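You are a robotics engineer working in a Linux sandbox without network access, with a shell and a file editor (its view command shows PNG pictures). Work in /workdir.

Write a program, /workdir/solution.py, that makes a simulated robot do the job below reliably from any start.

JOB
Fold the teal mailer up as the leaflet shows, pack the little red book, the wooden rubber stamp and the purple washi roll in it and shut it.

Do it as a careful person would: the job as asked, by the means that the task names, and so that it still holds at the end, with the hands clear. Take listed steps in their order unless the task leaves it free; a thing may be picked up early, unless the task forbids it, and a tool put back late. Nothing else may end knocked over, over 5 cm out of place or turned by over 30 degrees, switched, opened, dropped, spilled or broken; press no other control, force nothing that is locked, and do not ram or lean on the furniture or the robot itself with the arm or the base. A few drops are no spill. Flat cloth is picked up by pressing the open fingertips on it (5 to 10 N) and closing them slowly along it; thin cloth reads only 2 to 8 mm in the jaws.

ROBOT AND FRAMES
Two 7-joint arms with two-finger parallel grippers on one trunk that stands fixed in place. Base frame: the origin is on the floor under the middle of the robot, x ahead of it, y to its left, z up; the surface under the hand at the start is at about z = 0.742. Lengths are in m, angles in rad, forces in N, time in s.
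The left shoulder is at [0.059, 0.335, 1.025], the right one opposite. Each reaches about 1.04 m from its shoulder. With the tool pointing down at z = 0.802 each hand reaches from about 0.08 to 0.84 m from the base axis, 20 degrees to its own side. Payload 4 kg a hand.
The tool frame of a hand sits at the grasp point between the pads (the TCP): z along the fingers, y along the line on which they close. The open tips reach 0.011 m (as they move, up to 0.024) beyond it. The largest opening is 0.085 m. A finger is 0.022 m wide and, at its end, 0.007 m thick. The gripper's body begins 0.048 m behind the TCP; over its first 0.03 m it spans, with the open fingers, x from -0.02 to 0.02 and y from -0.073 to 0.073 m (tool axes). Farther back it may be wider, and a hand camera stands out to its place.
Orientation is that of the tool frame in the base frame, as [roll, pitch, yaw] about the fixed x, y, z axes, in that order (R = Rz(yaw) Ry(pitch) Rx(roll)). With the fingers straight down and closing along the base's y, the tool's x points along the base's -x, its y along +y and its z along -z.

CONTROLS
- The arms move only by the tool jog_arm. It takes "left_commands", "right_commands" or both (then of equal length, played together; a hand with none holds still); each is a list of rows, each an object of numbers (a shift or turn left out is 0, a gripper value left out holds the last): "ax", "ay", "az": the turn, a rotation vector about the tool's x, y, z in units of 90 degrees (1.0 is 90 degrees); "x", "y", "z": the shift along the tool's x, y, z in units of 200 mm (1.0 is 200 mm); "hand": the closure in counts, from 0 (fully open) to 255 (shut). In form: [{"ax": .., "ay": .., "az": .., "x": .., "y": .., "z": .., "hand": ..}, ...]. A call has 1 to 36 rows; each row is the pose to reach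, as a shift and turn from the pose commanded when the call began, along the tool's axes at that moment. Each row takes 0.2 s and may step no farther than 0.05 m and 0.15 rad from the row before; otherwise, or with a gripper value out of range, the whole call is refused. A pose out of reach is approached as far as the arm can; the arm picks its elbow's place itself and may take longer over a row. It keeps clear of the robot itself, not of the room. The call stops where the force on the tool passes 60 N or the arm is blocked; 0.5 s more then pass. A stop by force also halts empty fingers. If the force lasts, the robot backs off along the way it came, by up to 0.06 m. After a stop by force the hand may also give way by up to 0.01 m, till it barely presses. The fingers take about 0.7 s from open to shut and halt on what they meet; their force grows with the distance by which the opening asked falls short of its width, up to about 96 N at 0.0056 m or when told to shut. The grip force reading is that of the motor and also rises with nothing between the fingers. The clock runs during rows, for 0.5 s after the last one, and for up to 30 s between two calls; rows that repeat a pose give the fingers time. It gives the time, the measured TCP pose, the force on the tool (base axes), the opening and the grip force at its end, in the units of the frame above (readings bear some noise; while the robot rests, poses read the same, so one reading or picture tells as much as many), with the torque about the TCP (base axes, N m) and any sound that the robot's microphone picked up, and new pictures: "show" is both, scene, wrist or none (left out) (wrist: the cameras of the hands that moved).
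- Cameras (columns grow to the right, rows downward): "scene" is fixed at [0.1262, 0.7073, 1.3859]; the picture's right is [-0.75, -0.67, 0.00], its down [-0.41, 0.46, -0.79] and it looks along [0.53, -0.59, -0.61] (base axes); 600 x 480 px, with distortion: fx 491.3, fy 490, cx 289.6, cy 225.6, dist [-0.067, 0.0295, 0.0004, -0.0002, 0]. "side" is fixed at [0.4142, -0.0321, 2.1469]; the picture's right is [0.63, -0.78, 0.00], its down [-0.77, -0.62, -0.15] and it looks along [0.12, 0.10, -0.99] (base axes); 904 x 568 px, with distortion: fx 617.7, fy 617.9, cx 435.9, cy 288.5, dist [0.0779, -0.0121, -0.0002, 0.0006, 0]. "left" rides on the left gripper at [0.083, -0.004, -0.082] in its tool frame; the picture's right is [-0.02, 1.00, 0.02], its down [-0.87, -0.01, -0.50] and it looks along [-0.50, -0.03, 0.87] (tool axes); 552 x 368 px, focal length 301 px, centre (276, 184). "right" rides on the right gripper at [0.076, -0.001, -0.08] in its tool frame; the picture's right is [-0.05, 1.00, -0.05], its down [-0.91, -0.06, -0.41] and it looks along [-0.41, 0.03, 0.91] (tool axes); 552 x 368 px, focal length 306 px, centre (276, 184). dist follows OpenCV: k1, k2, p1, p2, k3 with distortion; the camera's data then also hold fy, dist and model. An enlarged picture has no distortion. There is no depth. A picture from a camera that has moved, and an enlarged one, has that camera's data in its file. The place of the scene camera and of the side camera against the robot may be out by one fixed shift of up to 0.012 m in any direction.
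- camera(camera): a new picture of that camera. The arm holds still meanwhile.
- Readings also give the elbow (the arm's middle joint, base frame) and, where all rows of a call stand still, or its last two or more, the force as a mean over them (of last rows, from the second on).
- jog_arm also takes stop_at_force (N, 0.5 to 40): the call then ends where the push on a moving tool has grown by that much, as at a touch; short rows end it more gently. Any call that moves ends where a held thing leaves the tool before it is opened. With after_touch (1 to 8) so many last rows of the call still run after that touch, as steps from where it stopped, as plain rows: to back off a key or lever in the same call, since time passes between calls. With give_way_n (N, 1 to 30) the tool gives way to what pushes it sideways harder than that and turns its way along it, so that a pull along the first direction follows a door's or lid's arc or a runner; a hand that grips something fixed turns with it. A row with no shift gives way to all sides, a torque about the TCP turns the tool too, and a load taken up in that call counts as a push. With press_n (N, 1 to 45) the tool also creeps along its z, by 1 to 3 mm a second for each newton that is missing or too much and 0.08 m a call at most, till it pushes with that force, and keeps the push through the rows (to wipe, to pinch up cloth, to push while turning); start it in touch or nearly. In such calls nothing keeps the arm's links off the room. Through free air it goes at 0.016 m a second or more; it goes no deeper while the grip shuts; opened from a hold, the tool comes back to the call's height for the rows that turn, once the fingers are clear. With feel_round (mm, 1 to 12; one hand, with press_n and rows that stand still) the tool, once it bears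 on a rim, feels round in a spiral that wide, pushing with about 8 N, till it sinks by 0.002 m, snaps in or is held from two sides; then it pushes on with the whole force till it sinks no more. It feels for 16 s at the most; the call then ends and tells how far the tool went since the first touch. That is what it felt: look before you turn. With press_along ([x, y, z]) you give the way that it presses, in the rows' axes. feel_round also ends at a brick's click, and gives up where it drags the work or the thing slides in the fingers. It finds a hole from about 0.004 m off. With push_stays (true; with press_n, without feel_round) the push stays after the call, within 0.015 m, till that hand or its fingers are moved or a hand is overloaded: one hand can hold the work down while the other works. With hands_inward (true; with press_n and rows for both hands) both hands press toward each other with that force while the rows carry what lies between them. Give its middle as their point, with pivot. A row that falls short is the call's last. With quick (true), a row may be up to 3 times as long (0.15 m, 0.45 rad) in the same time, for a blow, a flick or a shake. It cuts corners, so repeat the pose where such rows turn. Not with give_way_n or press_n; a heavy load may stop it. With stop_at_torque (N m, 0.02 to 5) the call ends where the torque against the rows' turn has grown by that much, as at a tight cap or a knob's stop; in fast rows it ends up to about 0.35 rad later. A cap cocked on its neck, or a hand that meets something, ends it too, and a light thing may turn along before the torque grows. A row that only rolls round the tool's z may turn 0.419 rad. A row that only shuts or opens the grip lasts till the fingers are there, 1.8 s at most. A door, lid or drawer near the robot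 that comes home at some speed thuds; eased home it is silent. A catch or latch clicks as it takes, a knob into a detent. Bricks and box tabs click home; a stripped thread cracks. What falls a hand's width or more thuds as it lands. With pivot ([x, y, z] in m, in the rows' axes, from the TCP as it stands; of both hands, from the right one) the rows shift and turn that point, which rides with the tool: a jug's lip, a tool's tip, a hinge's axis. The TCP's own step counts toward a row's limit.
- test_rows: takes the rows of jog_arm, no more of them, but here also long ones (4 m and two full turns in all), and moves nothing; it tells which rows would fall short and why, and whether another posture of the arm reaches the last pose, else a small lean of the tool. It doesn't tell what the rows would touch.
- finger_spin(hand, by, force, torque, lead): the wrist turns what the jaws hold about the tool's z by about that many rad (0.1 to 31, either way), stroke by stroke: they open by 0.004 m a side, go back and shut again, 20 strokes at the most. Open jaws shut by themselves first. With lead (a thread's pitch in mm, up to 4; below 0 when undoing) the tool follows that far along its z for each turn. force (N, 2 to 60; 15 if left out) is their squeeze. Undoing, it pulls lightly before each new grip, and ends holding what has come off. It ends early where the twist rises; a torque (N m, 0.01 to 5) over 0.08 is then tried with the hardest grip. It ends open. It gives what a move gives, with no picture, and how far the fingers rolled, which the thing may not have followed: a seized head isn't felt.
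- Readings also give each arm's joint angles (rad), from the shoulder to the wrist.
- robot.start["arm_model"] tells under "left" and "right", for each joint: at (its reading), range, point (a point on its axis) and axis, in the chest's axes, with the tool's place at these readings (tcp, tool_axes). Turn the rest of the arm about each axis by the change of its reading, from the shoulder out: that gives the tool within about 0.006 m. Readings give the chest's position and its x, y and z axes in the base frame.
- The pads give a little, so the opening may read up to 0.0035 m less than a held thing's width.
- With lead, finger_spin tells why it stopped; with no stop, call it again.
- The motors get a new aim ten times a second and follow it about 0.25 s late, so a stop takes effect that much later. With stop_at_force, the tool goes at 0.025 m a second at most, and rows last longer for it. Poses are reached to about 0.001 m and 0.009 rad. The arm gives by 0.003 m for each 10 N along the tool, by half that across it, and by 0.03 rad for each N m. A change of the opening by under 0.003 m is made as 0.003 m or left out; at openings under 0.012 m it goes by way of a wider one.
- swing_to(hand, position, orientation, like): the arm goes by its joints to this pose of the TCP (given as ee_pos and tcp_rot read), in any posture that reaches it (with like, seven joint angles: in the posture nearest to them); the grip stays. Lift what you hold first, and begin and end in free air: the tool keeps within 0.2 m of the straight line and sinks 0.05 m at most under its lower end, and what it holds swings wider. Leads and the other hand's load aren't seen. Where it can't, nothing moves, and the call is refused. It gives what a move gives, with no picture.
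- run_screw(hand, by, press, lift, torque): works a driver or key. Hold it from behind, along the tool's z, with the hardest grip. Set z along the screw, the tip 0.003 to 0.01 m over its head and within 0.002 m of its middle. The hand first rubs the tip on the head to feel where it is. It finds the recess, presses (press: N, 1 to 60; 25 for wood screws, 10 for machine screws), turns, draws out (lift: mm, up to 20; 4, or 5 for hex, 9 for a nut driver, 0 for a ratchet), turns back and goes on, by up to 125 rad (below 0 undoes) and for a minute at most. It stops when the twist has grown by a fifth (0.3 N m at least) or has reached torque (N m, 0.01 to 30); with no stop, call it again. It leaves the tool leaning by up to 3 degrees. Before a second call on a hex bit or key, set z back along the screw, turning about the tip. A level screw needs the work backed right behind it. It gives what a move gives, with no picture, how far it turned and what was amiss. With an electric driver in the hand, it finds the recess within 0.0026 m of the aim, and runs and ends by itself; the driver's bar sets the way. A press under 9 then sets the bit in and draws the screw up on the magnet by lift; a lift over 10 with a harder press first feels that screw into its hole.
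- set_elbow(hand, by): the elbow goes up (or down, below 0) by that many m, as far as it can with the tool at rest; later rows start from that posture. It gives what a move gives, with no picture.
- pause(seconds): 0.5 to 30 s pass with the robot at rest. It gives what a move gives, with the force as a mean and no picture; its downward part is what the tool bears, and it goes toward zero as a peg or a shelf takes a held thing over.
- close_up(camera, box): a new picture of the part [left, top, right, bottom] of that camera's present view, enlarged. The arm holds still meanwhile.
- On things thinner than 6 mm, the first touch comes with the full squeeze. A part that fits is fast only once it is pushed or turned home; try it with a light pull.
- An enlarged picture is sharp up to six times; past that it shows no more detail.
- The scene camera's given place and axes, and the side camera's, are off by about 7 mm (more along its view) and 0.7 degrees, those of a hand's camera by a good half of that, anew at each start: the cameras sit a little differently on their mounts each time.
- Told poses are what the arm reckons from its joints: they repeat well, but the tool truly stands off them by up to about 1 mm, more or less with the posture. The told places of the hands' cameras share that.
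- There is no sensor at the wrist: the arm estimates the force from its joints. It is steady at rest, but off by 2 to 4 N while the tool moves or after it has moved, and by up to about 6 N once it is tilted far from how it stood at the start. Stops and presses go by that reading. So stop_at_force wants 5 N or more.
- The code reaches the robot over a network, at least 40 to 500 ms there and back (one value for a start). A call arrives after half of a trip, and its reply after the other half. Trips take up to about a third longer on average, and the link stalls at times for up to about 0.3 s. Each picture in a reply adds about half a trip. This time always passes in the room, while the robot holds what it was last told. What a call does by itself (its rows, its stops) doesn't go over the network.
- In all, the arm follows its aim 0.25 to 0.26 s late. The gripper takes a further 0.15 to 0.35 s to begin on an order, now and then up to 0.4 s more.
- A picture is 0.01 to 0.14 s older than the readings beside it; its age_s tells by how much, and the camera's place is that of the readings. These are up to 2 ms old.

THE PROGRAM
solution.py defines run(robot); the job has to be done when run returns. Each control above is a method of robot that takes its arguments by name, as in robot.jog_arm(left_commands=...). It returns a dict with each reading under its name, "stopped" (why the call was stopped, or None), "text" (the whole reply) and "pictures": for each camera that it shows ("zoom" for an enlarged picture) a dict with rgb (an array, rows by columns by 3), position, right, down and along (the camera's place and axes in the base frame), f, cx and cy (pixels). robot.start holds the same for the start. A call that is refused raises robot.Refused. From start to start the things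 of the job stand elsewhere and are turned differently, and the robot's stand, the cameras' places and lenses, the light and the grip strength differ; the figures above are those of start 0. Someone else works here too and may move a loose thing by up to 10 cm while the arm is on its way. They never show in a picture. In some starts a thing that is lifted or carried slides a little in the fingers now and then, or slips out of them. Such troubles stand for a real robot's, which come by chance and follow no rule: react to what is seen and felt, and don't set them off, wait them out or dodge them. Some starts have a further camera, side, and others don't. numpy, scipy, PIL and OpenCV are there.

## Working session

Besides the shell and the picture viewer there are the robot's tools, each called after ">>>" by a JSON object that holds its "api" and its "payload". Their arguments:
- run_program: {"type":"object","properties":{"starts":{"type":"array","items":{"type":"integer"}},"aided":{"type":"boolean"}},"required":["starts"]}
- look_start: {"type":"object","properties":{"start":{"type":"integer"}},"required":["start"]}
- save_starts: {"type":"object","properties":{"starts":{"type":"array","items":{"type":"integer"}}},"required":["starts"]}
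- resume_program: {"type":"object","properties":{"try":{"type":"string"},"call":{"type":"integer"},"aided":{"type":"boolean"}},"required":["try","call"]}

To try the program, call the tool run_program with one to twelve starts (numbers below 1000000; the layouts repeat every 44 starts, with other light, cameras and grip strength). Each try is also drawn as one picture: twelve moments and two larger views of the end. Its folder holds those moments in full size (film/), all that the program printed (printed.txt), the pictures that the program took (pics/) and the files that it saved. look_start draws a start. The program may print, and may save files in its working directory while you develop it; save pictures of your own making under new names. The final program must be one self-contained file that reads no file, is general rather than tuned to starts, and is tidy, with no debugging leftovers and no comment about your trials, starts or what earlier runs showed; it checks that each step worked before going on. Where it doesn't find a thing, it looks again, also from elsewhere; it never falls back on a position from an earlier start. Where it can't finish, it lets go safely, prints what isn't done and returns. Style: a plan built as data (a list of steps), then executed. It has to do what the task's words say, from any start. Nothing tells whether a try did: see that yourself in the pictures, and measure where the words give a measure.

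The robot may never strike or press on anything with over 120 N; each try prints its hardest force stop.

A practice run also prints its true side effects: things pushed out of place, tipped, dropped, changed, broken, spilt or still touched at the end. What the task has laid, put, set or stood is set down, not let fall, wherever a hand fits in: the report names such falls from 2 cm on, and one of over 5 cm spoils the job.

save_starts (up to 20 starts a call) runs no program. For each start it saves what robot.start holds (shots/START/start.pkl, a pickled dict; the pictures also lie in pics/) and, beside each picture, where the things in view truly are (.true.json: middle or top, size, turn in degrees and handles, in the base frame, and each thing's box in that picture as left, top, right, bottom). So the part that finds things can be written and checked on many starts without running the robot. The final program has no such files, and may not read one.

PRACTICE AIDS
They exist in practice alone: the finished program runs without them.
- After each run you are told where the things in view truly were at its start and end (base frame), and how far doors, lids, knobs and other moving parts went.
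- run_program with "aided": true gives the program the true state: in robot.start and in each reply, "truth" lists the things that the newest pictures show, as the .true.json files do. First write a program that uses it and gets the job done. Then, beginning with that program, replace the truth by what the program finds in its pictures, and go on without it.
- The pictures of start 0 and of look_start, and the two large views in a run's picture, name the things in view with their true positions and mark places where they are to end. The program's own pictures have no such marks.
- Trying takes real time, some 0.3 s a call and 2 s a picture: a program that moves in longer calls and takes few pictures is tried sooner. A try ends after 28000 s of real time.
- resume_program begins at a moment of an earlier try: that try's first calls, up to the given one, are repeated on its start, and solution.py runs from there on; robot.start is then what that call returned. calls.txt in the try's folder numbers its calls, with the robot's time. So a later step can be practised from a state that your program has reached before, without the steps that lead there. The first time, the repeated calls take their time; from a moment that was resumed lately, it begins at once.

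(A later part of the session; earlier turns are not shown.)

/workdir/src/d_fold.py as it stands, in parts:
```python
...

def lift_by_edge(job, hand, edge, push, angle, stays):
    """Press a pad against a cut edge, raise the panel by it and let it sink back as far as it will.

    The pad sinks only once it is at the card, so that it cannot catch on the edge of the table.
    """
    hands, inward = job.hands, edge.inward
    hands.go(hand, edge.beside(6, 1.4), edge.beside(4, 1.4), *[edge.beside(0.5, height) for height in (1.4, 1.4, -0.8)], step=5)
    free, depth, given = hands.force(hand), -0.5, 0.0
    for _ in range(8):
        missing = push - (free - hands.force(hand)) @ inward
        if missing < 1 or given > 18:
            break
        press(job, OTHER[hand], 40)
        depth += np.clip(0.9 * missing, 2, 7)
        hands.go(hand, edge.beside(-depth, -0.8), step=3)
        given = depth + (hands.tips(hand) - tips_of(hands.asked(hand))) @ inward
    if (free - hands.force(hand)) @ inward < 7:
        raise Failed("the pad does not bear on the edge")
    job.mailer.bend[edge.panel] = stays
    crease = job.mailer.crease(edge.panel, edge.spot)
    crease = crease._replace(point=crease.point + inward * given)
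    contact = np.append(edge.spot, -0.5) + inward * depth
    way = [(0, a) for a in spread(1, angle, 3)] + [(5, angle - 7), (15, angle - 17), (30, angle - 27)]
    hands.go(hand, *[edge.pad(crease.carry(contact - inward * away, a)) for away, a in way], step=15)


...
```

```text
truly, parts that move: teal mailer left front ear turns from 90 (shut) to 0 (open) degrees: -0 at the start, -77.9 to 171.5 on the way, 89.5 at the end; teal mailer front wall turns from 90 (shut) to 0 (open) degrees: 0 at the start, 0 to 161.2 on the way, 89.4 at the end; teal mailer right inner wall turns from 90 (shut) to 0 (open) degrees: 0 at the start, 0 to 110.8 on the way, 91.7 at the end; teal mailer left outer wall turns from 90 (shut) to 0 (open) degrees: -0 at the start, -0 to 90.3 on the way, 89.6 at the end; teal mailer left wall top turns from 90 (shut) to 0 (open) degrees: 0 at the start, 0 to 99 on the way, 89 at the end; teal mailer right wall top turns from 90 (shut) to 0 (open) degrees: 0 at the start, -0.4 to 99 on the way, 87.8 at the end; teal mailer left inner wall turns from 90 (shut) to 0 (open) degrees: 0 at the start, 0 to 109.4 on the way, 90.4 at the end; teal mailer right front ear turns from 90 (shut) to 0 (open) degrees: -0 at the start, -77.9 to 172 on the way, 89.5 at the end

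start 65: the program ran to its end; ended at 688 s after 406 calls; force stops 0; side effects: none; picture: runs/053_start65/film.png
truly, at the start (base frame, m): teal mailer middle [0.491, 0.26, 0.745], turned -85.0 degrees; little red book middle [0.644, -0.165, 0.757], turned 71.0 degrees; teal mailer inside top [0.495, 0.26, 0.747], turned -85.0 degrees; wooden rubber stamp middle [0.546, -0.128, 0.758], turned 175.0 degrees; purple washi roll middle [0.48, -0.137, 0.757], turned 7.0 degrees; teal mailer left back ear middle [0.574, 0.389, 0.745], turned to 0.0 degrees (shut 90.0, open 0.0); teal mailer left outer wall middle [0.479, 0.394, 0.745], turned to -0.0 degrees (shut 90.0, open 0.0); teal mailer back wall middle [0.587, 0.269, 0.745], turned to -0.0 degrees (shut 90.0, open 0.0); teal mailer left wall top middle [0.475, 0.434, 0.745], turned to 0.0 degrees (shut 90.0, open 0.0); order board middle [0.558, -0.153, 0.75], turned -88.0 degrees; teal mailer left lid wing middle [0.669, 0.391, 0.745], turned to 0.0 degrees (shut 90.0, open 0.0); teal mailer left front ear middle [0.387, 0.372, 0.745], turned to -0.0 degrees (shut 90.0, open 0.0); teal mailer left inner wall middle [0.472, 0.473, 0.745], turned to 0.0 degrees (shut 90.0, open 0.0); teal mailer front wall middle [0.397, 0.251, 0.745], turned to 0.0 degrees (shut 90.0, open 0.0); teal mailer lid middle [0.68, 0.277, 0.745], turned to -0.0 degrees (shut 90.0, open 0.0); teal mailer right back ear middle [0.596, 0.148, 0.745], turned to 0.0 degrees (shut 90.0, open 0.0)
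truly, at the end (base frame, m): teal mailer middle [0.5, 0.2, 0.745], turned -91.0 degrees; little red book middle [0.503, 0.248, 0.755], turned 178.0 degrees; teal mailer inside top [0.504, 0.2, 0.747], turned -91.0 degrees; wooden rubber stamp middle [0.474, 0.175, 0.755], turned -90.0 degrees; purple washi roll middle [0.527, 0.17, 0.754], turned 36.0 degrees; teal mailer left wall top middle [0.501, 0.295, 0.818], turned to 87.5 degrees (shut 90.0, open 0.0); teal mailer right wall top middle [0.499, 0.105, 0.818], turned to 87.2 degrees (shut 90.0, open 0.0); teal mailer left lid wing middle [0.503, 0.285, 0.789], turned to 93.0 degrees (shut 90.0, open 0.0); teal mailer right back ear middle [0.531, 0.104, 0.78], turned to 89.5 degrees (shut 90.0, open 0.0); teal mailer lid middle [0.501, 0.2, 0.816], turned to 91.5 degrees (shut 90.0, open 0.0); teal mailer left front ear middle [0.469, 0.295, 0.781], turned to 89.5 degrees (shut 90.0, open 0.0); teal mailer left inner wall middle [0.501, 0.291, 0.783], turned to 91.9 degrees (shut 90.0, open 0.0); teal mailer left outer wall middle [0.501, 0.298, 0.782], turned to 89.6 degrees (shut 90.0, open 0.0); teal mailer right outer wall middle [0.499, 0.101, 0.782], turned to 89.6 degrees (shut 90.0, open 0.0); teal mailer right lid wing middle [0.501, 0.116, 0.789], turned to 96.6 degrees (shut 90.0, open 0.0); teal mailer right inner wall middle [0.499, 0.108, 0.783], turned to 92.3 degrees (shut 90.0, open 0.0)
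truly, parts that move: teal mailer left back ear turns from 90 (shut) to 0 (open) degrees: 0 at the start, -78.8 to 163.4 on the way, 89.5 at the end; teal mailer left outer wall turns from 90 (shut) to 0 (open) degrees: -0 at the start, -0 to 90.4 on the way, 89.6 at the end; teal mailer back wall turns from 90 (shut) to 0 (open) degrees: -0 at the start, -0 to 163 on the way, 90.8 at the end; teal mailer left wall top turns from 90 (shut) to 0 (open) degrees: 0 at the start, 0 to 99 on the way, 87.5 at the end; teal mailer left lid wing turns from 90 (shut) to 0 (open) degrees: 0 at the start, -0.1 to 159.5 on the way, 93 at the end; teal mailer left front ear turns from 90 (shut) to 0 (open) degrees: -0 at the start, -78.6 to 172 on the way, 89.5 at the end; teal mailer left inner wall turns from 90 (shut) to 0 (open) degrees: 0 at the start, 0 to 105.5 on the way, 91.9 at the end; teal mailer front wall turns from 90 (shut) to 0 (open) degrees: 0 at the start, 0 to 161.4 on the way, 89.4 at the end

start 106: the program ran to its end; ended at 730 s after 435 calls; force stops 0; side effects: none; picture: runs/053_start106/film.png
truly, at the start (base frame, m): teal mailer middle [0.576, 0.203, 0.75], turned -114.0 degrees; little red book middle [0.661, -0.212, 0.762], turned -91.0 degrees; teal mailer inside top [0.579, 0.201, 0.751], turned -114.0 degrees; wooden rubber stamp middle [0.589, -0.181, 0.763], turned 118.0 degrees; purple washi roll middle [0.515, -0.177, 0.762], turned -175.0 degrees; teal mailer front wall middle [0.488, 0.241, 0.75], turned to 0.0 degrees (shut 90.0, open 0.0); teal mailer right front ear middle [0.441, 0.13, 0.75], turned to -0.0 degrees (shut 90.0, open 0.0); order board middle [0.587, -0.19, 0.756], turned -94.0 degrees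; teal mailer left front ear middle [0.538, 0.352, 0.75], turned to -0.0 degrees (shut 90.0, open 0.0); teal mailer right outer wall middle [0.521, 0.079, 0.75], turned to -0.0 degrees (shut 90.0, open 0.0); teal mailer left outer wall middle [0.63, 0.327, 0.75], turned to -0.0 degrees (shut 90.0, open 0.0); teal mailer back wall middle [0.663, 0.164, 0.75], turned to -0.0 degrees (shut 90.0, open 0.0); teal mailer right wall top middle [0.505, 0.043, 0.75], turned to 0.0 degrees (shut 90.0, open 0.0); teal mailer right back ear middle [0.613, 0.054, 0.75], turned to 0.0 degrees (shut 90.0, open 0.0); teal mailer left wall top middle [0.646, 0.363, 0.75], turned to 0.0 degrees (shut 90.0, open 0.0); teal mailer right inner wall middle [0.489, 0.007, 0.75], turned to 0.0 degrees (shut 90.0, open 0.0)
truly, at the end (base frame, m): teal mailer middle [0.499, 0.203, 0.75], turned -91.0 degrees; little red book middle [0.498, 0.253, 0.759], turned 177.0 degrees; wooden rubber stamp middle [0.472, 0.177, 0.76], turned 89.0 degrees; purple washi roll middle [0.525, 0.174, 0.759], turned -145.0 degrees; teal mailer left wall top middle [0.5, 0.299, 0.823], turned to 90.4 degrees (shut 90.0, open 0.0); teal mailer right wall top middle [0.497, 0.108, 0.823], turned to 87.7 degrees (shut 90.0, open 0.0); teal mailer left lid wing middle [0.502, 0.289, 0.793], turned to 92.6 degrees (shut 90.0, open 0.0); teal mailer lid middle [0.499, 0.203, 0.82], turned to 91.5 degrees (shut 90.0, open 0.0); teal mailer right back ear middle [0.529, 0.108, 0.784], turned to 89.5 degrees (shut 90.0, open 0.0); teal mailer left front ear middle [0.468, 0.299, 0.785], turned to 89.5 degrees (shut 90.0, open 0.0); teal mailer left inner wall middle [0.5, 0.295, 0.787], turned to 89.0 degrees (shut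 90.0, open 0.0); teal mailer left outer wall middle [0.5, 0.302, 0.786], turned to 89.6 degrees (shut 90.0, open 0.0); teal mailer right outer wall middle [0.497, 0.105, 0.786], turned to 89.6 degrees (shut 90.0, open 0.0); teal mailer right lid wing middle [0.499, 0.118, 0.793], turned to 92.8 degrees (shut 90.0, open 0.0); teal mailer right inner wall middle [0.497, 0.112, 0.787], turned to 91.7 degrees (shut 90.0, open 0.0); teal mailer left back ear middle [0.532, 0.298, 0.784], turned to 89.5 degrees (shut 90.0, open 0.0)
truly, parts that move: teal mailer front wall turns from 90 (shut) to 0 (open) degrees: 0 at the start, 0 to 161.7 on the way, 89.4 at the end; teal mailer right front ear turns from 90 (shut) to 0 (open) degrees: -0 at the start, -78.9 to 172 on the way, 89.5 at the end; teal mailer left front ear turns from 90 (shut) to 0 (open) degrees: -0 at the start, -78.9 to 171 on the way, 89.5 at the end; teal mailer right outer wall turns from 90 (shut) to 0 (open) degrees: -0 at the start, -0 to 90.4 on the way, 89.6 at the end; teal mailer left outer wall turns from 90 (shut) to 0 (open) degrees: -0 at the start, -0.1 to 90.3 on the way, 89.6 at the end; teal mailer back wall turns from 90 (shut) to 0 (open) degrees: -0 at the start, -0 to 162.7 on the way, 90.8 at the end; teal mailer right wall top turns from 90 (shut) to 0 (open) degrees: 0 at the start, -0.2 to 99.2 on the way, 87.7 at the end; teal mailer right back ear turns from 90 (shut) to 0 (open) degrees: 0 at the start, -78.7 to 163.6 on the way, 89.5 at the end

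start 132: the program ran to its end; ended at 138 s after 95 calls; force stops 0; side effects: mailer is still touched; picture: runs/053_start132/film.png
truly, at the start (base frame, m): teal mailer middle [0.489, 0.172, 0.743], turned -82.0 degrees; little red book middle [0.691, -0.164, 0.755], turned -112.0 degrees; teal mailer inside top [0.493, 0.172, 0.745], turned -82.0 degrees; wooden rubber stamp middle [0.609, -0.157, 0.756], turned -76.0 degrees; purple washi roll middle [0.526, -0.159, 0.755], turned 110.0 degrees; teal mailer back wall middle [0.584, 0.185, 0.743], turned to -0.0 degrees (shut 90.0, open 0.0); teal mailer left outer wall middle [0.471, 0.306, 0.743], turned to -0.0 degrees (shut 90.0, open 0.0); teal mailer left back ear middle [0.567, 0.305, 0.743], turned to 0.0 degrees (shut 90.0, open 0.0); teal mailer front wall middle [0.395, 0.159, 0.743], turned to -0.0 degrees (shut 90.0, open 0.0); teal mailer left wall top middle [0.466, 0.345, 0.743], turned to 0.0 degrees (shut 90.0, open 0.0); teal mailer left front ear middle [0.38, 0.28, 0.743], turned to -0.0 degrees (shut 90.0, open 0.0); order board middle [0.607, -0.17, 0.748], turned -82.0 degrees; teal mailer right outer wall middle [0.507, 0.038, 0.743], turned to -0.0 degrees (shut 90.0, open 0.0); teal mailer right back ear middle [0.599, 0.064, 0.743], turned to 0.0 degrees (shut 90.0, open 0.0); teal mailer lid middle [0.677, 0.197, 0.743], turned to -0.0 degrees (shut 90.0, open 0.0); teal mailer left inner wall middle [0.461, 0.384, 0.743], turned to 0.0 degrees (shut 90.0, open 0.0)
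truly, at the end (base frame, m): teal mailer middle [0.499, 0.213, 0.743], turned -64.0 degrees; little red book middle [0.691, -0.164, 0.755], turned -112.0 degrees; teal mailer inside top [0.503, 0.215, 0.745], turned -64.0 degrees; wooden rubber stamp middle [0.609, -0.157, 0.756], turned -76.0 degrees; purple washi roll middle [0.526, -0.159, 0.755], turned 110.0 degrees; teal mailer front wall middle [0.414, 0.171, 0.744], turned to 1.0 degrees (shut 90.0, open 0.0); teal mailer back wall middle [0.585, 0.255, 0.743], turned to 0.0 degrees (shut 90.0, open 0.0); teal mailer right front ear middle [0.468, 0.063, 0.744], turned to 0.0 degrees (shut 90.0, open 0.0); teal mailer left back ear middle [0.531, 0.363, 0.743], turned to 0.1 degrees (shut 90.0, open 0.0); teal mailer left outer wall middle [0.44, 0.334, 0.743], turned to 0.0 degrees (shut 90.0, open 0.0); teal mailer lid middle [0.67, 0.296, 0.743], turned to 0.0 degrees (shut 90.0, open 0.0); teal mailer right back ear middle [0.637, 0.145, 0.743], turned to 0.1 degrees (shut 90.0, open 0.0); teal mailer left front ear middle [0.361, 0.281, 0.744], turned to 0.0 degrees (shut 90.0, open 0.0); teal mailer left wall top middle [0.423, 0.37, 0.743], turned to -0.0 degrees (shut 90.0, open 0.0); teal mailer right outer wall middle [0.558, 0.092, 0.743], turned to 0.1 degrees (shut 90.0, open 0.0); teal mailer left lid wing middle [0.619, 0.399, 0.743], turned to 0.0 degrees (shut 90.0, open 0.0)
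truly, parts that move: teal mailer back wall turns from 90 (shut) to 0 (open) degrees: -0 at the start, -0 to 1 on the way, 0 at the end; teal mailer left outer wall turns from 90 (shut) to 0 (open) degrees: -0 at the start, -0 to 0.3 on the way, 0 at the end; teal mailer left back ear turns from 90 (shut) to 0 (open) degrees: 0 at the start, 0 to 0.1 on the way, 0.1 at the end; teal mailer front wall turns from 90 (shut) to 0 (open) degrees: -0 at the start, -0 to 3.4 on the way, 1 at the end; teal mailer left wall top turns from 90 (shut) to 0 (open) degrees: 0 at the start, 0 to 0 on the way, -0 at the end; teal mailer left front ear turns from 90 (shut) to 0 (open) degrees: -0 at the start, -0 to -0 on the way, 0 at the end; teal mailer right outer wall turns from 90 (shut) to 0 (open) degrees: -0 at the start, -0 to 0.1 on the way, 0.1 at the end; teal mailer right back ear turns from 90 (shut) to 0 (open) degrees: 0 at the start, 0 to 0.1 on the way, 0.1 at the end
EXC 5 the front wall would not lift

start 138: the program ran to its end; ended at 652 s after 397 calls; force stops 1, the hardest at 60 N; side effects: none; picture: runs/053_start138/film.png
truly, at the start (base frame, m): teal mailer middle [0.488, 0.225, 0.735], turned -90.0 degrees; little red book middle [0.645, -0.223, 0.747], turned 87.0 degrees; teal mailer inside top [0.492, 0.225, 0.736], turned -90.0 degrees; wooden rubber stamp middle [0.557, -0.21, 0.748], turned 165.0 degrees; purple washi roll middle [0.483, -0.219, 0.748], turned -2.0 degrees; teal mailer back wall middle [0.583, 0.225, 0.735], turned to -0.0 degrees (shut 90.0, open 0.0); teal mailer left back ear middle [0.583, 0.346, 0.735], turned to 0.0 degrees (shut 90.0, open 0.0); teal mailer lid middle [0.677, 0.224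, 0.735], turned to -0.0 degrees (shut 90.0, open 0.0); teal mailer left outer wall middle [0.489, 0.36, 0.735], turned to -0.0 degrees (shut 90.0, open 0.0); teal mailer left lid wing middle [0.678, 0.338, 0.735], turned to 0.0 degrees (shut 90.0, open 0.0); teal mailer left wall top middle [0.489, 0.4, 0.735], turned to 0.0 degrees (shut 90.0, open 0.0); teal mailer right back ear middle [0.581, 0.103, 0.735], turned to -0.0 degrees (shut 90.0, open 0.0); teal mailer front wall middle [0.392, 0.226, 0.735], turned to -0.0 degrees (shut 90.0, open 0.0); teal mailer left inner wall middle [0.489, 0.439, 0.735], turned to 0.0 degrees (shut 90.0, open 0.0); teal mailer left front ear middle [0.394, 0.347, 0.735], turned to -0.0 degrees (shut 90.0, open 0.0); teal mailer right lid wing middle [0.676, 0.11, 0.735], turned to 0.0 degrees (shut 90.0, open 0.0)
truly, at the end (base frame, m): teal mailer middle [0.499, 0.198, 0.735], turned -90.0 degrees; little red book middle [0.505, 0.249, 0.744], turned -3.0 degrees; teal mailer inside top [0.503, 0.198, 0.736], turned -90.0 degrees; wooden rubber stamp middle [0.473, 0.17, 0.745], turned -91.0 degrees; purple washi roll middle [0.526, 0.168, 0.745], turned 27.0 degrees; teal mailer left wall top middle [0.499, 0.293, 0.808], turned to 86.3 degrees (shut 90.0, open 0.0); teal mailer right wall top middle [0.499, 0.103, 0.808], turned to 88.6 degrees (shut 90.0, open 0.0); teal mailer left lid wing middle [0.501, 0.284, 0.778], turned to 93.3 degrees (shut 90.0, open 0.0); teal mailer lid middle [0.499, 0.198, 0.805], turned to 91.5 degrees (shut 90.0, open 0.0); teal mailer left front ear middle [0.466, 0.293, 0.77], turned to 89.5 degrees (shut 90.0, open 0.0); teal mailer right back ear middle [0.531, 0.103, 0.77], turned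 to 89.5 degrees (shut 90.0, open 0.0); teal mailer left inner wall middle [0.499, 0.29, 0.772], turned to 93.2 degrees (shut 90.0, open 0.0); teal mailer left outer wall middle [0.499, 0.297, 0.772], turned to 89.6 degrees (shut 90.0, open 0.0); teal mailer right outer wall middle [0.499, 0.1, 0.772], turned to 89.6 degrees (shut 90.0, open 0.0); teal mailer right lid wing middle [0.501, 0.113, 0.778], turned to 92.7 degrees (shut 90.0, open 0.0); teal mailer left back ear middle [0.531, 0.293, 0.77], turned to 89.5 degrees (shut 90.0, open 0.0)
truly, parts that move: teal mailer back wall turns from 90 (shut) to 0 (open) degrees: -0 at the start, -0 to 163.2 on the way, 90.8 at the end; teal mailer left back ear turns from 90 (shut) to 0 (open) degrees: 0 at the start, -78.8 to 166.3 on the way, 89.5 at the end; teal mailer lid turns from 90 (shut) to 0 (open) degrees: -0 at the start, -26.4 to 91.5 on the way, 91.5 at the end; teal mailer left outer wall turns from 90 (shut) to 0 (open) degrees: -0 at the start, -0 to 90.4 on the way, 89.6 at the end; teal mailer left lid wing turns from 90 (shut) to 0 (open) degrees: 0 at the start, -0.4 to 159.9 on the way, 93.3 at the end; teal mailer left wall top turns from 90 (shut) to 0 (open) degrees: 0 at the start, 0 to 99.1 on the way, 86.3 at the end; teal mailer right back ear turns from 90 (shut) to 0 (open) degrees: -0 at the start, -78.8 to 164.5 on the way, 89.5 at the end; teal mailer front wall turns from 90 (shut) to 0 (open) degrees: -0 at the start, -0 to 161.6 on the way, 89.4 at the end

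start 144: the program ran to its end; ended at 701 s after 401 calls; force stops 0; side effects: none; picture: runs/053_start144/film.png
truly, at the start (base frame, m): teal mailer middle [0.499, 0.275, 0.742], turned -54.0 degrees; little red book middle [0.536, -0.2, 0.754], turned -96.0 degrees; teal mailer inside top [0.502, 0.277, 0.743], turned -54.0 degrees; wooden rubber stamp middle [0.47, -0.193, 0.755], turned 90.0 degrees; purple washi roll middle [0.409, -0.179, 0.754], turned -54.0 degrees; order board middle [0.48, -0.196, 0.747], turned -97.0 degrees; folded red t-shirt middle [0.59, -0.426, 0.77]; folded red t-shirt middle [0.596, -0.419, 0.75]; teal mailer front wall middle [0.422, 0.219, 0.742], turned to 0.0 degrees (shut 90.0, open 0.0); teal mailer right front ear middle [0.495, 0.121, 0.742], turned to -0.0 degrees (shut 90.0, open 0.0); teal mailer right outer wall middle [0.579, 0.166, 0.742], turned to -0.0 degrees (shut 90.0, open 0.0); teal mailer left front ear middle [0.351, 0.317, 0.742], turned to -0.0 degrees (shut 90.0, open 0.0); teal mailer right wall top middle [0.602, 0.134, 0.742], turned to 0.0 degrees (shut 90.0, open 0.0); teal mailer left outer wall middle [0.419, 0.384, 0.742], turned to -0.0 degrees (shut 90.0, open 0.0); teal mailer right inner wall middle [0.625, 0.102, 0.742], turned to 0.0 degrees (shut 90.0, open 0.0); teal mailer back wall middle [0.576, 0.332, 0.742], turned to -0.0 degrees (shut 90.0, open 0.0)
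truly, at the end (base frame, m): teal mailer middle [0.496, 0.201, 0.742], turned -90.0 degrees; little red book middle [0.497, 0.244, 0.751], turned 179.0 degrees; teal mailer inside top [0.5, 0.201, 0.743], turned -90.0 degrees; wooden rubber stamp middle [0.47, 0.173, 0.752], turned 89.0 degrees; teal mailer left wall top middle [0.496, 0.296, 0.815], turned to 88.0 degrees (shut 90.0, open 0.0); teal mailer right wall top middle [0.495, 0.105, 0.815], turned to 87.5 degrees (shut 90.0, open 0.0); teal mailer left lid wing middle [0.498, 0.286, 0.785], turned to 93.4 degrees (shut 90.0, open 0.0); teal mailer right back ear middle [0.527, 0.105, 0.777], turned to 89.5 degrees (shut 90.0, open 0.0); teal mailer lid middle [0.496, 0.201, 0.813], turned to 91.5 degrees (shut 90.0, open 0.0); teal mailer left front ear middle [0.463, 0.296, 0.777], turned to 89.5 degrees (shut 90.0, open 0.0); teal mailer left inner wall middle [0.496, 0.292, 0.779], turned to 91.4 degrees (shut 90.0, open 0.0); teal mailer left outer wall middle [0.496, 0.299, 0.779], turned to 89.6 degrees (shut 90.0, open 0.0); teal mailer right outer wall middle [0.495, 0.102, 0.779], turned to 89.6 degrees (shut 90.0, open 0.0); teal mailer right lid wing middle [0.497, 0.115, 0.785], turned to 92.4 degrees (shut 90.0, open 0.0); teal mailer right inner wall middle [0.495, 0.109, 0.779], turned to 91.9 degrees (shut 90.0, open 0.0); teal mailer left back ear middle [0.528, 0.296, 0.777], turned to 89.5 degrees (shut 90.0, open 0.0)
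truly, parts that move: teal mailer front wall turns from 90 (shut) to 0 (open) degrees: 0 at the start, 0 to 161.4 on the way, 89.4 at the end; teal mailer right front ear turns from 90 (shut) to 0 (open) degrees: -0 at the start, -78.4 to 172 on the way, 89.5 at the end; teal mailer right outer wall turns from 90 (shut) to 0 (open) degrees: -0 at the start, -0 to 90.4 on the way, 89.6 at the end; teal mailer left front ear turns from 90 (shut) to 0 (open) degrees: -0 at the start, -78.4 to 171 on the way, 89.5 at the end; teal mailer right wall top turns from 90 (shut) to 0 (open) degrees: 0 at the start, -0.4 to 99.2 on the way, 87.5 at the end; teal mailer left outer wall turns from 90 (shut) to 0 (open) degrees: -0 at the start, -0 to 90.3 on the way, 89.6 at the end; teal mailer right inner wall turns from 90 (shut) to 0 (open) degrees: 0 at the start, 0 to 108.9 on the way, 91.9 at the end; teal mailer back wall turns from 90 (shut) to 0 (open) degrees: -0 at the start, -0 to 163.2 on the way, 90.8 at the end

start 158: the program ran to its end; ended at 878 s after 444 calls; force stops 0; side effects: none; picture: runs/053_start158/film.png
truly, at the start (base frame, m): teal mailer middle [0.413, 0.16, 0.743], turned -127.0 degrees; little red book middle [0.472, -0.267, 0.755], turned -158.0 degrees; teal mailer inside top [0.416, 0.158, 0.745], turned -127.0 degrees; wooden rubber stamp middle [0.38, -0.25, 0.756], turned 30.0 degrees; purple washi roll middle [0.322, -0.217, 0.756], turned 159.0 degrees; teal mailer left back ear middle [0.561, 0.201, 0.743], turned to 0.0 degrees (shut 90.0, open 0.0); teal mailer left outer wall middle [0.494, 0.268, 0.743], turned to -0.0 degrees (shut 90.0, open 0.0); teal mailer back wall middle [0.489, 0.103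, 0.743], turned to -0.0 degrees (shut 90.0, open 0.0); teal mailer left wall top middle [0.518, 0.3, 0.743], turned to 0.0 degrees (shut 90.0, open 0.0); teal mailer left lid wing middle [0.633, 0.138, 0.743], turned to 0.0 degrees (shut 90.0, open 0.0); teal mailer left inner wall middle [0.541, 0.331, 0.743], turned to 0.0 degrees (shut 90.0, open 0.0); teal mailer left front ear middle [0.41, 0.314, 0.743], turned to -0.0 degrees (shut 90.0, open 0.0); teal mailer lid middle [0.564, 0.046, 0.743], turned to -0.0 degrees (shut 90.0, open 0.0); teal mailer front wall middle [0.337, 0.217, 0.743], turned to 0.0 degrees (shut 90.0, open 0.0); order board middle [0.402, -0.245, 0.749], turned -97.0 degrees; teal mailer right back ear middle [0.415, 0.007, 0.743], turned to 0.0 degrees (shut 90.0, open 0.0)
truly, at the end (base frame, m): teal mailer middle [0.488, 0.2, 0.743], turned -90.0 degrees; little red book middle [0.496, 0.245, 0.752], turned 0.0 degrees; teal mailer inside top [0.492, 0.2, 0.745], turned -90.0 degrees; wooden rubber stamp middle [0.463, 0.174, 0.753], turned 90.0 degrees; purple washi roll middle [0.515, 0.171, 0.753], turned -170.0 degrees; teal mailer left wall top middle [0.488, 0.295, 0.816], turned to 89.3 degrees (shut 90.0, open 0.0); teal mailer right wall top middle [0.488, 0.105, 0.816], turned to 90.9 degrees (shut 90.0, open 0.0); teal mailer left lid wing middle [0.49, 0.285, 0.787], turned to 94.3 degrees (shut 90.0, open 0.0); teal mailer lid middle [0.489, 0.2, 0.814], turned to 91.5 degrees (shut 90.0, open 0.0); teal mailer left front ear middle [0.455, 0.295, 0.778], turned to 89.5 degrees (shut 90.0, open 0.0); teal mailer right back ear middle [0.52, 0.105, 0.778], turned to 89.5 degrees (shut 90.0, open 0.0); teal mailer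 left inner wall middle [0.488, 0.291, 0.78], turned to 90.2 degrees (shut 90.0, open 0.0); teal mailer left outer wall middle [0.488, 0.299, 0.78], turned to 89.6 degrees (shut 90.0, open 0.0); teal mailer right outer wall middle [0.489, 0.101, 0.78], turned to 89.6 degrees (shut 90.0, open 0.0); teal mailer right lid wing middle [0.49, 0.115, 0.787], turned to 93.5 degrees (shut 90.0, open 0.0); teal mailer left back ear middle [0.52, 0.295, 0.778], turned to 89.5 degrees (shut 90.0, open 0.0)
truly, parts that move: teal mailer left back ear turns from 90 (shut) to 0 (open) degrees: 0 at the start, -78.8 to 163.1 on the way, 89.5 at the end; teal mailer left outer wall turns from 90 (shut) to 0 (open) degrees: -0 at the start, -0 to 90.4 on the way, 89.6 at the end; teal mailer back wall turns from 90 (shut) to 0 (open) degrees: -0 at the start, -0 to 163.1 on the way, 90.8 at the end; teal mailer left wall top turns from 90 (shut) to 0 (open) degrees: 0 at the start, -0.2 to 98 on the way, 89.3 at the end; teal mailer left lid wing turns from 90 (shut) to 0 (open) degrees: 0 at the start, 0 to 161.1 on the way, 94.3 at the end; teal mailer left inner wall turns from 90 (shut) to 0 (open) degrees: 0 at the start, 0 to 110.6 on the way, 90.2 at the end; teal mailer left front ear turns from 90 (shut) to 0 (open) degrees: -0 at the start, -78.9 to 172 on the way, 89.5 at the end; teal mailer lid turns from 90 (shut) to 0 (open) degrees: -0 at the start, -40.6 to 91.5 on the way, 91.5 at the end

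start 72: the program ran to its end; ended at 719 s after 391 calls; force stops 0; side effects: none; picture: runs/053_start72/film.png
truly, at the start (base frame, m): teal mailer middle [0.508, 0.346, 0.751], turned -78.0 degrees; little red book middle [0.57, -0.074, 0.763], turned 138.0 degrees; teal mailer inside top [0.512, 0.347, 0.752], turned -78.0 degrees; wooden rubber stamp middle [0.479, -0.096, 0.764], turned 123.0 degrees; purple washi roll middle [0.395, -0.086, 0.764], turned -5.0 degrees; teal mailer left outer wall middle [0.48, 0.478, 0.751], turned to -0.0 degrees (shut 90.0, open 0.0); teal mailer front wall middle [0.415, 0.327, 0.751], turned to 0.0 degrees (shut 90.0, open 0.0); teal mailer left front ear middle [0.391, 0.446, 0.751], turned to -0.0 degrees (shut 90.0, open 0.0); teal mailer back wall middle [0.602, 0.366, 0.751], turned to -0.0 degrees (shut 90.0, open 0.0); teal mailer left wall top middle [0.472, 0.517, 0.751], turned to 0.0 degrees (shut 90.0, open 0.0); teal mailer left back ear middle [0.575, 0.485, 0.751], turned to 0.0 degrees (shut 90.0, open 0.0); teal mailer left inner wall middle [0.464, 0.556, 0.751], turned to 0.0 degrees (shut 90.0, open 0.0); teal mailer right outer wall middle [0.536, 0.214, 0.751], turned to -0.0 degrees (shut 90.0, open 0.0); teal mailer right front ear middle [0.441, 0.208, 0.751], turned to -0.0 degrees (shut 90.0, open 0.0); order board middle [0.485, -0.075, 0.757], turned -89.0 degrees; teal mailer right back ear middle [0.625, 0.247, 0.751], turned to 0.0 degrees (shut 90.0, open 0.0)
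truly, at the end (base frame, m): teal mailer middle [0.499, 0.214, 0.751], turned -90.0 degrees; little red book middle [0.502, 0.259, 0.76], turned -180.0 degrees; teal mailer inside top [0.503, 0.214, 0.752], turned -90.0 degrees; wooden rubber stamp middle [0.472, 0.187, 0.761], turned -90.0 degrees; purple washi roll middle [0.524, 0.185, 0.76], turned 25.0 degrees; teal mailer left wall top middle [0.499, 0.309, 0.824], turned to 87.0 degrees (shut 90.0, open 0.0); teal mailer right wall top middle [0.499, 0.119, 0.824], turned to 87.2 degrees (shut 90.0, open 0.0); teal mailer left lid wing middle [0.501, 0.3, 0.794], turned to 92.0 degrees (shut 90.0, open 0.0); teal mailer right back ear middle [0.531, 0.119, 0.786], turned to 89.5 degrees (shut 90.0, open 0.0); teal mailer lid middle [0.499, 0.214, 0.822], turned to 91.5 degrees (shut 90.0, open 0.0); teal mailer left front ear middle [0.466, 0.309, 0.786], turned to 89.5 degrees (shut 90.0, open 0.0); teal mailer left inner wall middle [0.499, 0.305, 0.788], turned to 92.4 degrees (shut 90.0, open 0.0); teal mailer left outer wall middle [0.499, 0.313, 0.788], turned to 89.6 degrees (shut 90.0, open 0.0); teal mailer right outer wall middle [0.499, 0.116, 0.788], turned to 89.6 degrees (shut 90.0, open 0.0); teal mailer right lid wing middle [0.501, 0.129, 0.794], turned to 93.4 degrees (shut 90.0, open 0.0); teal mailer right inner wall middle [0.499, 0.123, 0.788], turned to 92.2 degrees (shut 90.0, open 0.0)
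truly, parts that move: teal mailer left outer wall turns from 90 (shut) to 0 (open) degrees: -0 at the start, -0 to 90.4 on the way, 89.6 at the end; teal mailer front wall turns from 90 (shut) to 0 (open) degrees: 0 at the start, 0 to 161.6 on the way, 89.4 at the end; teal mailer left front ear turns from 90 (shut) to 0 (open) degrees: -0 at the start, -78.9 to 172 on the way, 89.5 at the end; teal mailer back wall turns from 90 (shut) to 0 (open) degrees: -0 at the start, -0 to 163.1 on the way, 90.8 at the end; teal mailer left wall top turns from 90 (shut) to 0 (open) degrees: 0 at the start, 0 to 99.2 on the way, 87 at the end; teal mailer left back ear turns from 90 (shut) to 0 (open) degrees: 0 at the start, -78.8 to 167.2 on the way, 89.5 at the end; teal mailer left inner wall turns from 90 (shut) to 0 (open) degrees: 0 at the start, 0 to 109.3 on the way, 92.4 at the end; teal mailer right outer wall turns from 90 (shut) to 0 (open) degrees: -0 at the start, -0 to 90.4 on the way, 89.6 at the end

start 75: the program ran to its end; ended at 710 s after 391 calls; force stops 0; side effects: none; picture: runs/053_start75/film.png
truly, at the start (base frame, m): teal mailer middle [0.409, 0.224, 0.746], turned -84.0 degrees; little red book middle [0.599, -0.098, 0.759], turned 100.0 degrees; teal mailer inside top [0.413, 0.225, 0.747], turned -84.0 degrees; wooden rubber stamp middle [0.537, -0.132, 0.759], turned 103.0 degrees; purple washi roll middle [0.455, -0.096, 0.759], turned -22.0 degrees; order board middle [0.532, -0.109, 0.752], turned -86.0 degrees; teal mailer right inner wall middle [0.431, 0.011, 0.746], turned to 0.0 degrees (shut 90.0, open 0.0); teal mailer right wall top middle [0.427, 0.05, 0.746], turned to 0.0 degrees (shut 90.0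, open 0.0); teal mailer back wall middle [0.504, 0.234, 0.746], turned to -0.0 degrees (shut 90.0, open 0.0); folded red t-shirt middle [0.728, -0.294, 0.774]; teal mailer right back ear middle [0.515, 0.113, 0.746], turned to 0.0 degrees (shut 90.0, open 0.0); teal mailer right outer wall middle [0.423, 0.09, 0.746], turned to -0.0 degrees (shut 90.0, open 0.0); teal mailer lid middle [0.597, 0.244, 0.746], turned to -0.0 degrees (shut 90.0, open 0.0); teal mailer left back ear middle [0.49, 0.355, 0.746], turned to 0.0 degrees (shut 90.0, open 0.0); folded red t-shirt middle [0.728, -0.285, 0.754]; teal mailer left outer wall middle [0.395, 0.359, 0.746], turned to -0.0 degrees (shut 90.0, open 0.0)
truly, at the end (base frame, m): teal mailer middle [0.497, 0.195, 0.746], turned -90.0 degrees; little red book middle [0.506, 0.242, 0.755], turned -2.0 degrees; teal mailer inside top [0.501, 0.195, 0.747], turned -90.0 degrees; wooden rubber stamp middle [0.477, 0.168, 0.756], turned 91.0 degrees; purple washi roll middle [0.529, 0.168, 0.755], turned 9.0 degrees; teal mailer left wall top middle [0.496, 0.291, 0.819], turned to 89.5 degrees (shut 90.0, open 0.0); teal mailer right wall top middle [0.498, 0.1, 0.819], turned to 88.3 degrees (shut 90.0, open 0.0); teal mailer left lid wing middle [0.498, 0.28, 0.789], turned to 93.9 degrees (shut 90.0, open 0.0); teal mailer lid middle [0.498, 0.195, 0.816], turned to 91.5 degrees (shut 90.0, open 0.0); teal mailer left front ear middle [0.464, 0.29, 0.781], turned to 89.5 degrees (shut 90.0, open 0.0); teal mailer right back ear middle [0.53, 0.1, 0.781], turned to 89.5 degrees (shut 90.0, open 0.0); teal mailer left inner wall middle [0.497, 0.287, 0.783], turned to 89.9 degrees (shut 90.0, open 0.0); teal mailer left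 outer wall middle [0.496, 0.294, 0.783], turned to 89.6 degrees (shut 90.0, open 0.0); teal mailer right outer wall middle [0.498, 0.097, 0.783], turned to 89.6 degrees (shut 90.0, open 0.0); teal mailer left back ear middle [0.528, 0.291, 0.781], turned to 89.5 degrees (shut 90.0, open 0.0); teal mailer right lid wing middle [0.5, 0.11, 0.789], turned to 93.1 degrees (shut 90.0, open 0.0)
truly, parts that move: teal mailer right inner wall turns from 90 (shut) to 0 (open) degrees: 0 at the start, 0 to 99.5 on the way, 91.1 at the end; teal mailer right wall top turns from 90 (shut) to 0 (open) degrees: 0 at the start, -0.1 to 99 on the way, 88.3 at the end; teal mailer back wall turns from 90 (shut) to 0 (open) degrees: -0 at the start, -0 to 163 on the way, 90.8 at the end; teal mailer right back ear turns from 90 (shut) to 0 (open) degrees: 0 at the start, -78.8 to 163.6 on the way, 89.5 at the end; teal mailer right outer wall turns from 90 (shut) to 0 (open) degrees: -0 at the start, -0 to 90.4 on the way, 89.6 at the end; teal mailer lid turns from 90 (shut) to 0 (open) degrees: -0 at the start, -26.2 to 91.5 on the way, 91.5 at the end; teal mailer left back ear turns from 90 (shut) to 0 (open) degrees: 0 at the start, -78.8 to 164.8 on the way, 89.5 at the end; teal mailer left outer wall turns from 90 (shut) to 0 (open) degrees: -0 at the start, -0 to 90.4 on the way, 89.6 at the end

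start 49: the program ran to its end; ended at 838 s after 400 calls; force stops 1, the hardest at 60 N; side effects: none; picture: runs/053_start49/film.png
truly, at the start (base frame, m): teal mailer middle [0.394, 0.298, 0.747], turned -110.0 degrees; little red book middle [0.528, -0.17, 0.759], turned 85.0 degrees; teal mailer inside top [0.397, 0.297, 0.748], turned -110.0 degrees; wooden rubber stamp middle [0.442, -0.129, 0.76], turned 106.0 degrees; purple washi roll middle [0.344, -0.139, 0.759], turned 135.0 degrees; teal mailer back wall middle [0.484, 0.265, 0.747], turned to -0.0 degrees (shut 90.0, open 0.0); teal mailer lid middle [0.572, 0.233, 0.747], turned to -0.0 degrees (shut 90.0, open 0.0); teal mailer left back ear middle [0.524, 0.38, 0.747], turned to 0.0 degrees (shut 90.0, open 0.0); teal mailer left lid wing middle [0.611, 0.341, 0.747], turned to 0.0 degrees (shut 90.0, open 0.0); teal mailer left outer wall middle [0.44, 0.425, 0.747], turned to -0.0 degrees (shut 90.0, open 0.0); teal mailer tuck flap middle [0.656, 0.202, 0.747], turned to -0.0 degrees (shut 90.0, open 0.0); teal mailer right lid wing middle [0.532, 0.126, 0.747], turned to 0.0 degrees (shut 90.0, open 0.0); teal mailer right back ear middle [0.441, 0.152, 0.747], turned to 0.0 degrees (shut 90.0, open 0.0); teal mailer left wall top middle [0.454, 0.462, 0.747], turned to 0.0 degrees (shut 90.0, open 0.0); order board middle [0.445, -0.152, 0.752], turned -93.0 degrees; teal mailer left inner wall middle [0.467, 0.499, 0.747], turned to 0.0 degrees (shut 90.0, open 0.0)
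truly, at the end (base frame, m): teal mailer middle [0.496, 0.199, 0.747], turned -89.0 degrees; little red book middle [0.5, 0.244, 0.756], turned 1.0 degrees; teal mailer inside top [0.5, 0.199, 0.748], turned -89.0 degrees; wooden rubber stamp middle [0.472, 0.172, 0.757], turned 92.0 degrees; purple washi roll middle [0.523, 0.172, 0.756], turned 167.0 degrees; teal mailer left wall top middle [0.495, 0.294, 0.82], turned to 87.1 degrees (shut 90.0, open 0.0); teal mailer right wall top middle [0.498, 0.104, 0.82], turned to 87.6 degrees (shut 90.0, open 0.0); teal mailer left lid wing middle [0.496, 0.284, 0.791], turned to 93.8 degrees (shut 90.0, open 0.0); teal mailer lid middle [0.497, 0.199, 0.818], turned to 91.5 degrees (shut 90.0, open 0.0); teal mailer left front ear middle [0.462, 0.294, 0.782], turned to 89.5 degrees (shut 90.0, open 0.0); teal mailer right back ear middle [0.53, 0.105, 0.782], turned to 89.5 degrees (shut 90.0, open 0.0); teal mailer left inner wall middle [0.495, 0.291, 0.784], turned to 92.3 degrees (shut 90.0, open 0.0); teal mailer left outer wall middle [0.494, 0.298, 0.784], turned to 89.6 degrees (shut 90.0, open 0.0); teal mailer right outer wall middle [0.498, 0.101, 0.784], turned to 89.6 degrees (shut 90.0, open 0.0); teal mailer right lid wing middle [0.499, 0.114, 0.79], turned to 93.9 degrees (shut 90.0, open 0.0); teal mailer left back ear middle [0.527, 0.295, 0.782], turned to 89.5 degrees (shut 90.0, open 0.0)
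truly, parts that move: teal mailer back wall turns from 90 (shut) to 0 (open) degrees: -0 at the start, -0 to 162.7 on the way, 90.8 at the end; teal mailer lid turns from 90 (shut) to 0 (open) degrees: -0 at the start, -25.5 to 91.5 on the way, 91.5 at the end; teal mailer left back ear turns from 90 (shut) to 0 (open) degrees: 0 at the start, -78.8 to 162.6 on the way, 89.5 at the end; teal mailer left lid wing turns from 90 (shut) to 0 (open) degrees: 0 at the start, 0 to 159.6 on the way, 93.8 at the end; teal mailer left outer wall turns from 90 (shut) to 0 (open) degrees: -0 at the start, -0 to 90.3 on the way, 89.6 at the end; teal mailer tuck flap turns from 90 (shut) to 0 (open) degrees: -0 at the start, -0.1 to 118.5 on the way, 88.2 at the end; teal mailer right lid wing turns from 90 (shut) to 0 (open) degrees: 0 at the start, 0 to 159.7 on the way, 93.9 at the end; teal mailer right back ear turns from 90 (shut) to 0 (open) degrees: 0 at the start, -78.8 to 163.1 on the way, 89.5 at the end
```

```bash
cd /workdir; dev/s 53 132 5 5 | sed 's/lift_by_edge//' | cut -c1-140 | head -60; grep -B3 -A3 '! stopped.*60\|passed' runs/053_start138/log.txt runs/053_start49/log.txt | cut -d- -f2- | cut -c1-180 | head -30
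```

```text
# 053_start132
== 5 raise the front wall
19 35s go_freely L(40.7 12.2 15.2) e(-1.3 0.1 -0.6) F(2 0 1) w0.0 R(-117.3 -29.9 17.4) e(0.3 0.1 -0.3) F(0 0 2) w45.3
20 36s hold_down L(41.8 11.8 8.4) e(-0.3 -0.0 15.5) F(-5 4 34) w0.0
21 37s press L(41.8 11.8 8.5) e(-0.3 -0.0 18.0) F(-6 6 41) w0.0
24 LOOK(1 -1 0) 0.99
25 40s  lF(-5 5 41) R(-110.6 -30.5 2.5) e(-0.4 -0.5 0.5) F(0 -1 1) w45.3
26 42s  lF(-4 5 40) R(-107.3 -30.1 1.9) e(-4.0 -0.1 -0.1) F(-5 -2 4) w45.6 g3
27 43s  lF(-1 4 37) R(-103.5 -30.3 0.6) e(-7.0 -0.2 -1.5) F(-10 -3 4) w45.9 g5
28 44s  lF(3 4 34) R(-98.0 -30.5 0.2) e(-8.5 -0.4 -1.9) F(-12 -2 3) w46.5 g6
29 45s press L(48.3 13.4 8.3) e(6.5 0.9 20.6) F(2 5 38) w0.0 rF(-12 -2 3)
30 46s  lF(4 5 38) R(-95.3 -30.9 0.1) e(-11.3 -0.8 -2.1) F(-16 -3 5) w47.1 g10
31 47s  lF(7 5 39) R(-92.6 -30.9 0.6) e(-10.7 -0.8 -1.6) F(-15 -5 4) w46.8 g8
32 48s  lF(8 6 38) R(-89.4 -31.1 0.7) e(-11.1 -1.0 -1.5) F(-17 -5 4) w46.8 g8
33 50s  R(-88.0 -31.6 6.9) e(2.3 -1.4 -52.0) F(-3 -1 0) w45.3 J(1.1 0.9 0.2 1.4 -0.1 0.8 -2.1)
   ! stopped in row 4 (right hand): the held thing left the tool
34 56s  L(54.4 14.4 8.1) e(12.2 2.0 20.4) F(10 5 42) w0.0 R(-89.9 -29.3 58.6) e(-0.3 0.7 -0.4) F(1 2 2) w45.3
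   LOST
37 LOOK(20 0 2) 0.99
38 59s let_go L(20.2 11.9 21.1) e(-1.4 0.3 -1.9) F(2 0 -3) w0.0
39 60s go_freely L(41.6 12.2 14.4) e(-0.3 0.2 -1.5) F(0 0 -1) w0.0
40 61s hold_down L(41.6 11.7 8.2) e(-0.5 -0.1 15.2) F(-4 6 35) w0.0
41 62s press L(41.6 11.6 8.2) e(-0.5 -0.1 17.6) F(-5 6 39) w0.0
44 LOOK(-11 -1 0) 0.99
45 65s go_freely lF(-5 6 39) R(-117.3 -29.4 17.6) e(0.3 0.5 -0.2) F(2 0 1) w45.3
46 67s  lF(-5 6 39) R(-110.5 -29.3 1.5) e(-0.4 0.6 -0.5) F(0 1 3) w45.3
47 68s  lF(-4 6 38) R(-107.0 -29.4 0.3) e(-3.8 0.6 -1.7) F(-4 0 1) w45.6 g3
48 70s  lF(0 5 36) R(-102.2 -30.2 0.4) e(-5.8 -0.2 -1.6) F(-8 -1 3) w45.6 g4
49 70s press L(57.8 13.0 8.3) e(4.4 0.2 19.5) F(-1 6 40) w0.0 rF(-8 -1 3)
50 72s  lF(2 6 39) R(-99.2 -30.4 0.4) e(-7.2 -0.3 -1.6) F(-11 -1 4) w45.9 g6
51 72s  lF(2 6 39) R(-99.0 -30.4 0.3) e(-9.0 -0.3 -1.8) F(-14 -2 5) w46.5 g7
52 74s  R(-97.9 -30.8 7.2) e(-0.5 -0.7 -58.3) F(1 0 1) w45.3 J(1.1 0.9 0.2 1.5 -0.2 0.7 -2.1)
   ! stopped in row 4 (right hand): the held thing left the tool
53 80s  L(61.0 13.7 8.1) e(7.4 0.9 19.3) F(3 5 40) w0.0 R(-98.1 -29.7 66.5) e(-1.0 0.3 0.9) F(1 0 2) w45.3
56 LOOK(11 0 1) 0.99
57 83s go_freely lF(3 5 40) R(-118.4 -30.1 17.6) e(-0.7 -0.0 -0.2) F(-1 0 2) w45.3
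58 85s  lF(3 5 40) R(-110.5 -29.9 2.4) e(-0.3 0.1 0.4) F(2 0 -1) w45.3
59 86s  lF(3 5 40) R(-108.4 -28.8 1.0) e(-5.0 1.2 -1.0) F(-5 2 0) w45.6 g3
60 87s  lF(4 5 40) R(-105.7 -29.9 0.4) e(-9.2 0.1 -1.7) F(-14 -1 3) w46.5 g6
61 89s  R(-104.4 -30.9 6.7) e(-0.4 -0.8 -58.6) F(-2 1 0) w45.3 J(1.1 0.9 0.2 1.4 -0.2 0.7 -2.0)
   ! stopped in row 4 (right hand): the held thing left the tool
62 95s  L(52.3 13.5 8.3) e(9.4 1.3 19.5) F(7 6 39) w0.0 R(-105.0 -29.5 64.7) e(-1.6 0.4 -0.7) F(0 -2 1) w45.3
65 LOOK(4 0 1) 0.99
66 98s go_freely lF(7 6 40) R(-119.2 -29.3 17.6) e(-1.6 0.8 -0.2) F(0 2 2) w45.3
67 100s  lF(7 6 39) R(-111.3 -28.7 1.4) e(-1.2 1.3 -0.6) F(1 0 0) w45.3
68 101s  lF(7 6 39) R(-108.5 -29.0 1.0) e(-5.1 1.0 -1.0) F(-7 0 2) w45.6 g3
69 102s  lF(7 6 39) R(-107.9 -29.0 0.7) e(-11.2 1.1 -1.4) F(-16 0 4) w46.5 g8
70 103s  lF(10 4 37) R(-105.0 -29.5 0.5) e(-13.1 0.6 -1.6) F(-20 -4 7) w46.8 g10
71 105s  R(-103.2 -31.0 5.8) e(-2.8 -0.9 -56.7) F(0 -1 1) w45.3 J(1.1 0.9 0.2 1.4 -0.2 0.8 -2.0)
   ! stopped in row 5 (right hand): the held thing left the tool
72 111s  L(51.1 13.2 7.9) e(11.8 1.3 19.2) F(11 4 36) w0.0 R(-100.9 -28.8 64.3) e(-1.4 1.1 1.7) F(1 2 -2) w45.3
75 LOOK(5 -1 1) 0.99
76 113s let_go L(32.7 12.7 21.7) e(-1.2 0.3 -1.2) F(0 -1 -1) w0.0
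77 114s go_freely L(40.8 11.8 14.9) e(-1.1 -0.3 -0.9) F(0 0 -0) w0.0
78 116s hold_down L(41.4 11.3 8.1) e(-0.6 -0.6 15.2) F(-4 5 34) w0.0
79 117s press L(41.5 11.3 8.1) e(-0.5 -0.5 18.0) F(-7 7 41) w0.0
82 LOOK(-11 -1 0) 0.99
83 119s go_freely lF(-6 7 40) R(-118.9 -28.7 18.8) e(-1.2 1.3 1.1) F(1 1 0) w45.3
84 120s go_freely lF(-6 7 41) R(-118.1 -30.2 17.2) F(0 -0 -1) w45.3
85 122s  lF(-6 7 41) R(-110.7 -29.6 1.9) e(-0.5 0.3 -0.0) F(0 1 2) w45.3
63 97s lift_by_edge L(212.9 94.9 6.1) e(11.2 3.3 4.3) F(19 2 0) w44.7 g10 rF(-13 -11 38)
64 101s lift_by_edge L(159.5 91.7 112.9) e(-40.0 -9.5 5.8) F(-0 0 1) w44.0 J(0.2 0.8 0.7 1.3 -0.5 1.3 -1.8)
   ! stops so far: 1, the hardest at 60 N
runs/053_start138/log.txt:   ! stopped in row 17 (right hand): the force on the tool passed its limit at 60 N (the readings are from after the stop)
67   LOOK moved(0 0 0) 1.00 back=3[-0] lid=5[10]
68 103s let_go R(-12.2 4.3 18.7) e(-0.5 0.3 -1.5) F(1 -1 1) w0.0
   ! stops so far: 1, the hardest at 60 N
-
65 132s lift_by_edge L(212.0 96.5 4.9) e(7.8 4.2 2.9) F(15 2 -1) w45.1 g8 rF(-10 -8 39)
66 135s lift_by_edge L(180.7 91.9 88.3) e(-27.9 -10.2 -8.6) F(0 -2 -1) w44.1 J(0.1 0.8 0.6 1.4 -0.5 1.2 -1.7)
   ! stops so far: 1, the hardest at 60 N
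runs/053_start49/log.txt:   ! stopped in row 13 (right hand): the force on the tool passed its limit at 60 N (the readings are from after the stop)
69   LOOK moved(-0 0 0) 0.97
70 139s let_go R(-12.8 7.3 21.0) e(-0.2 0.1 -0.6) F(1 0 -2) w0.0
   ! stops so far: 1, the hardest at 60 N
```

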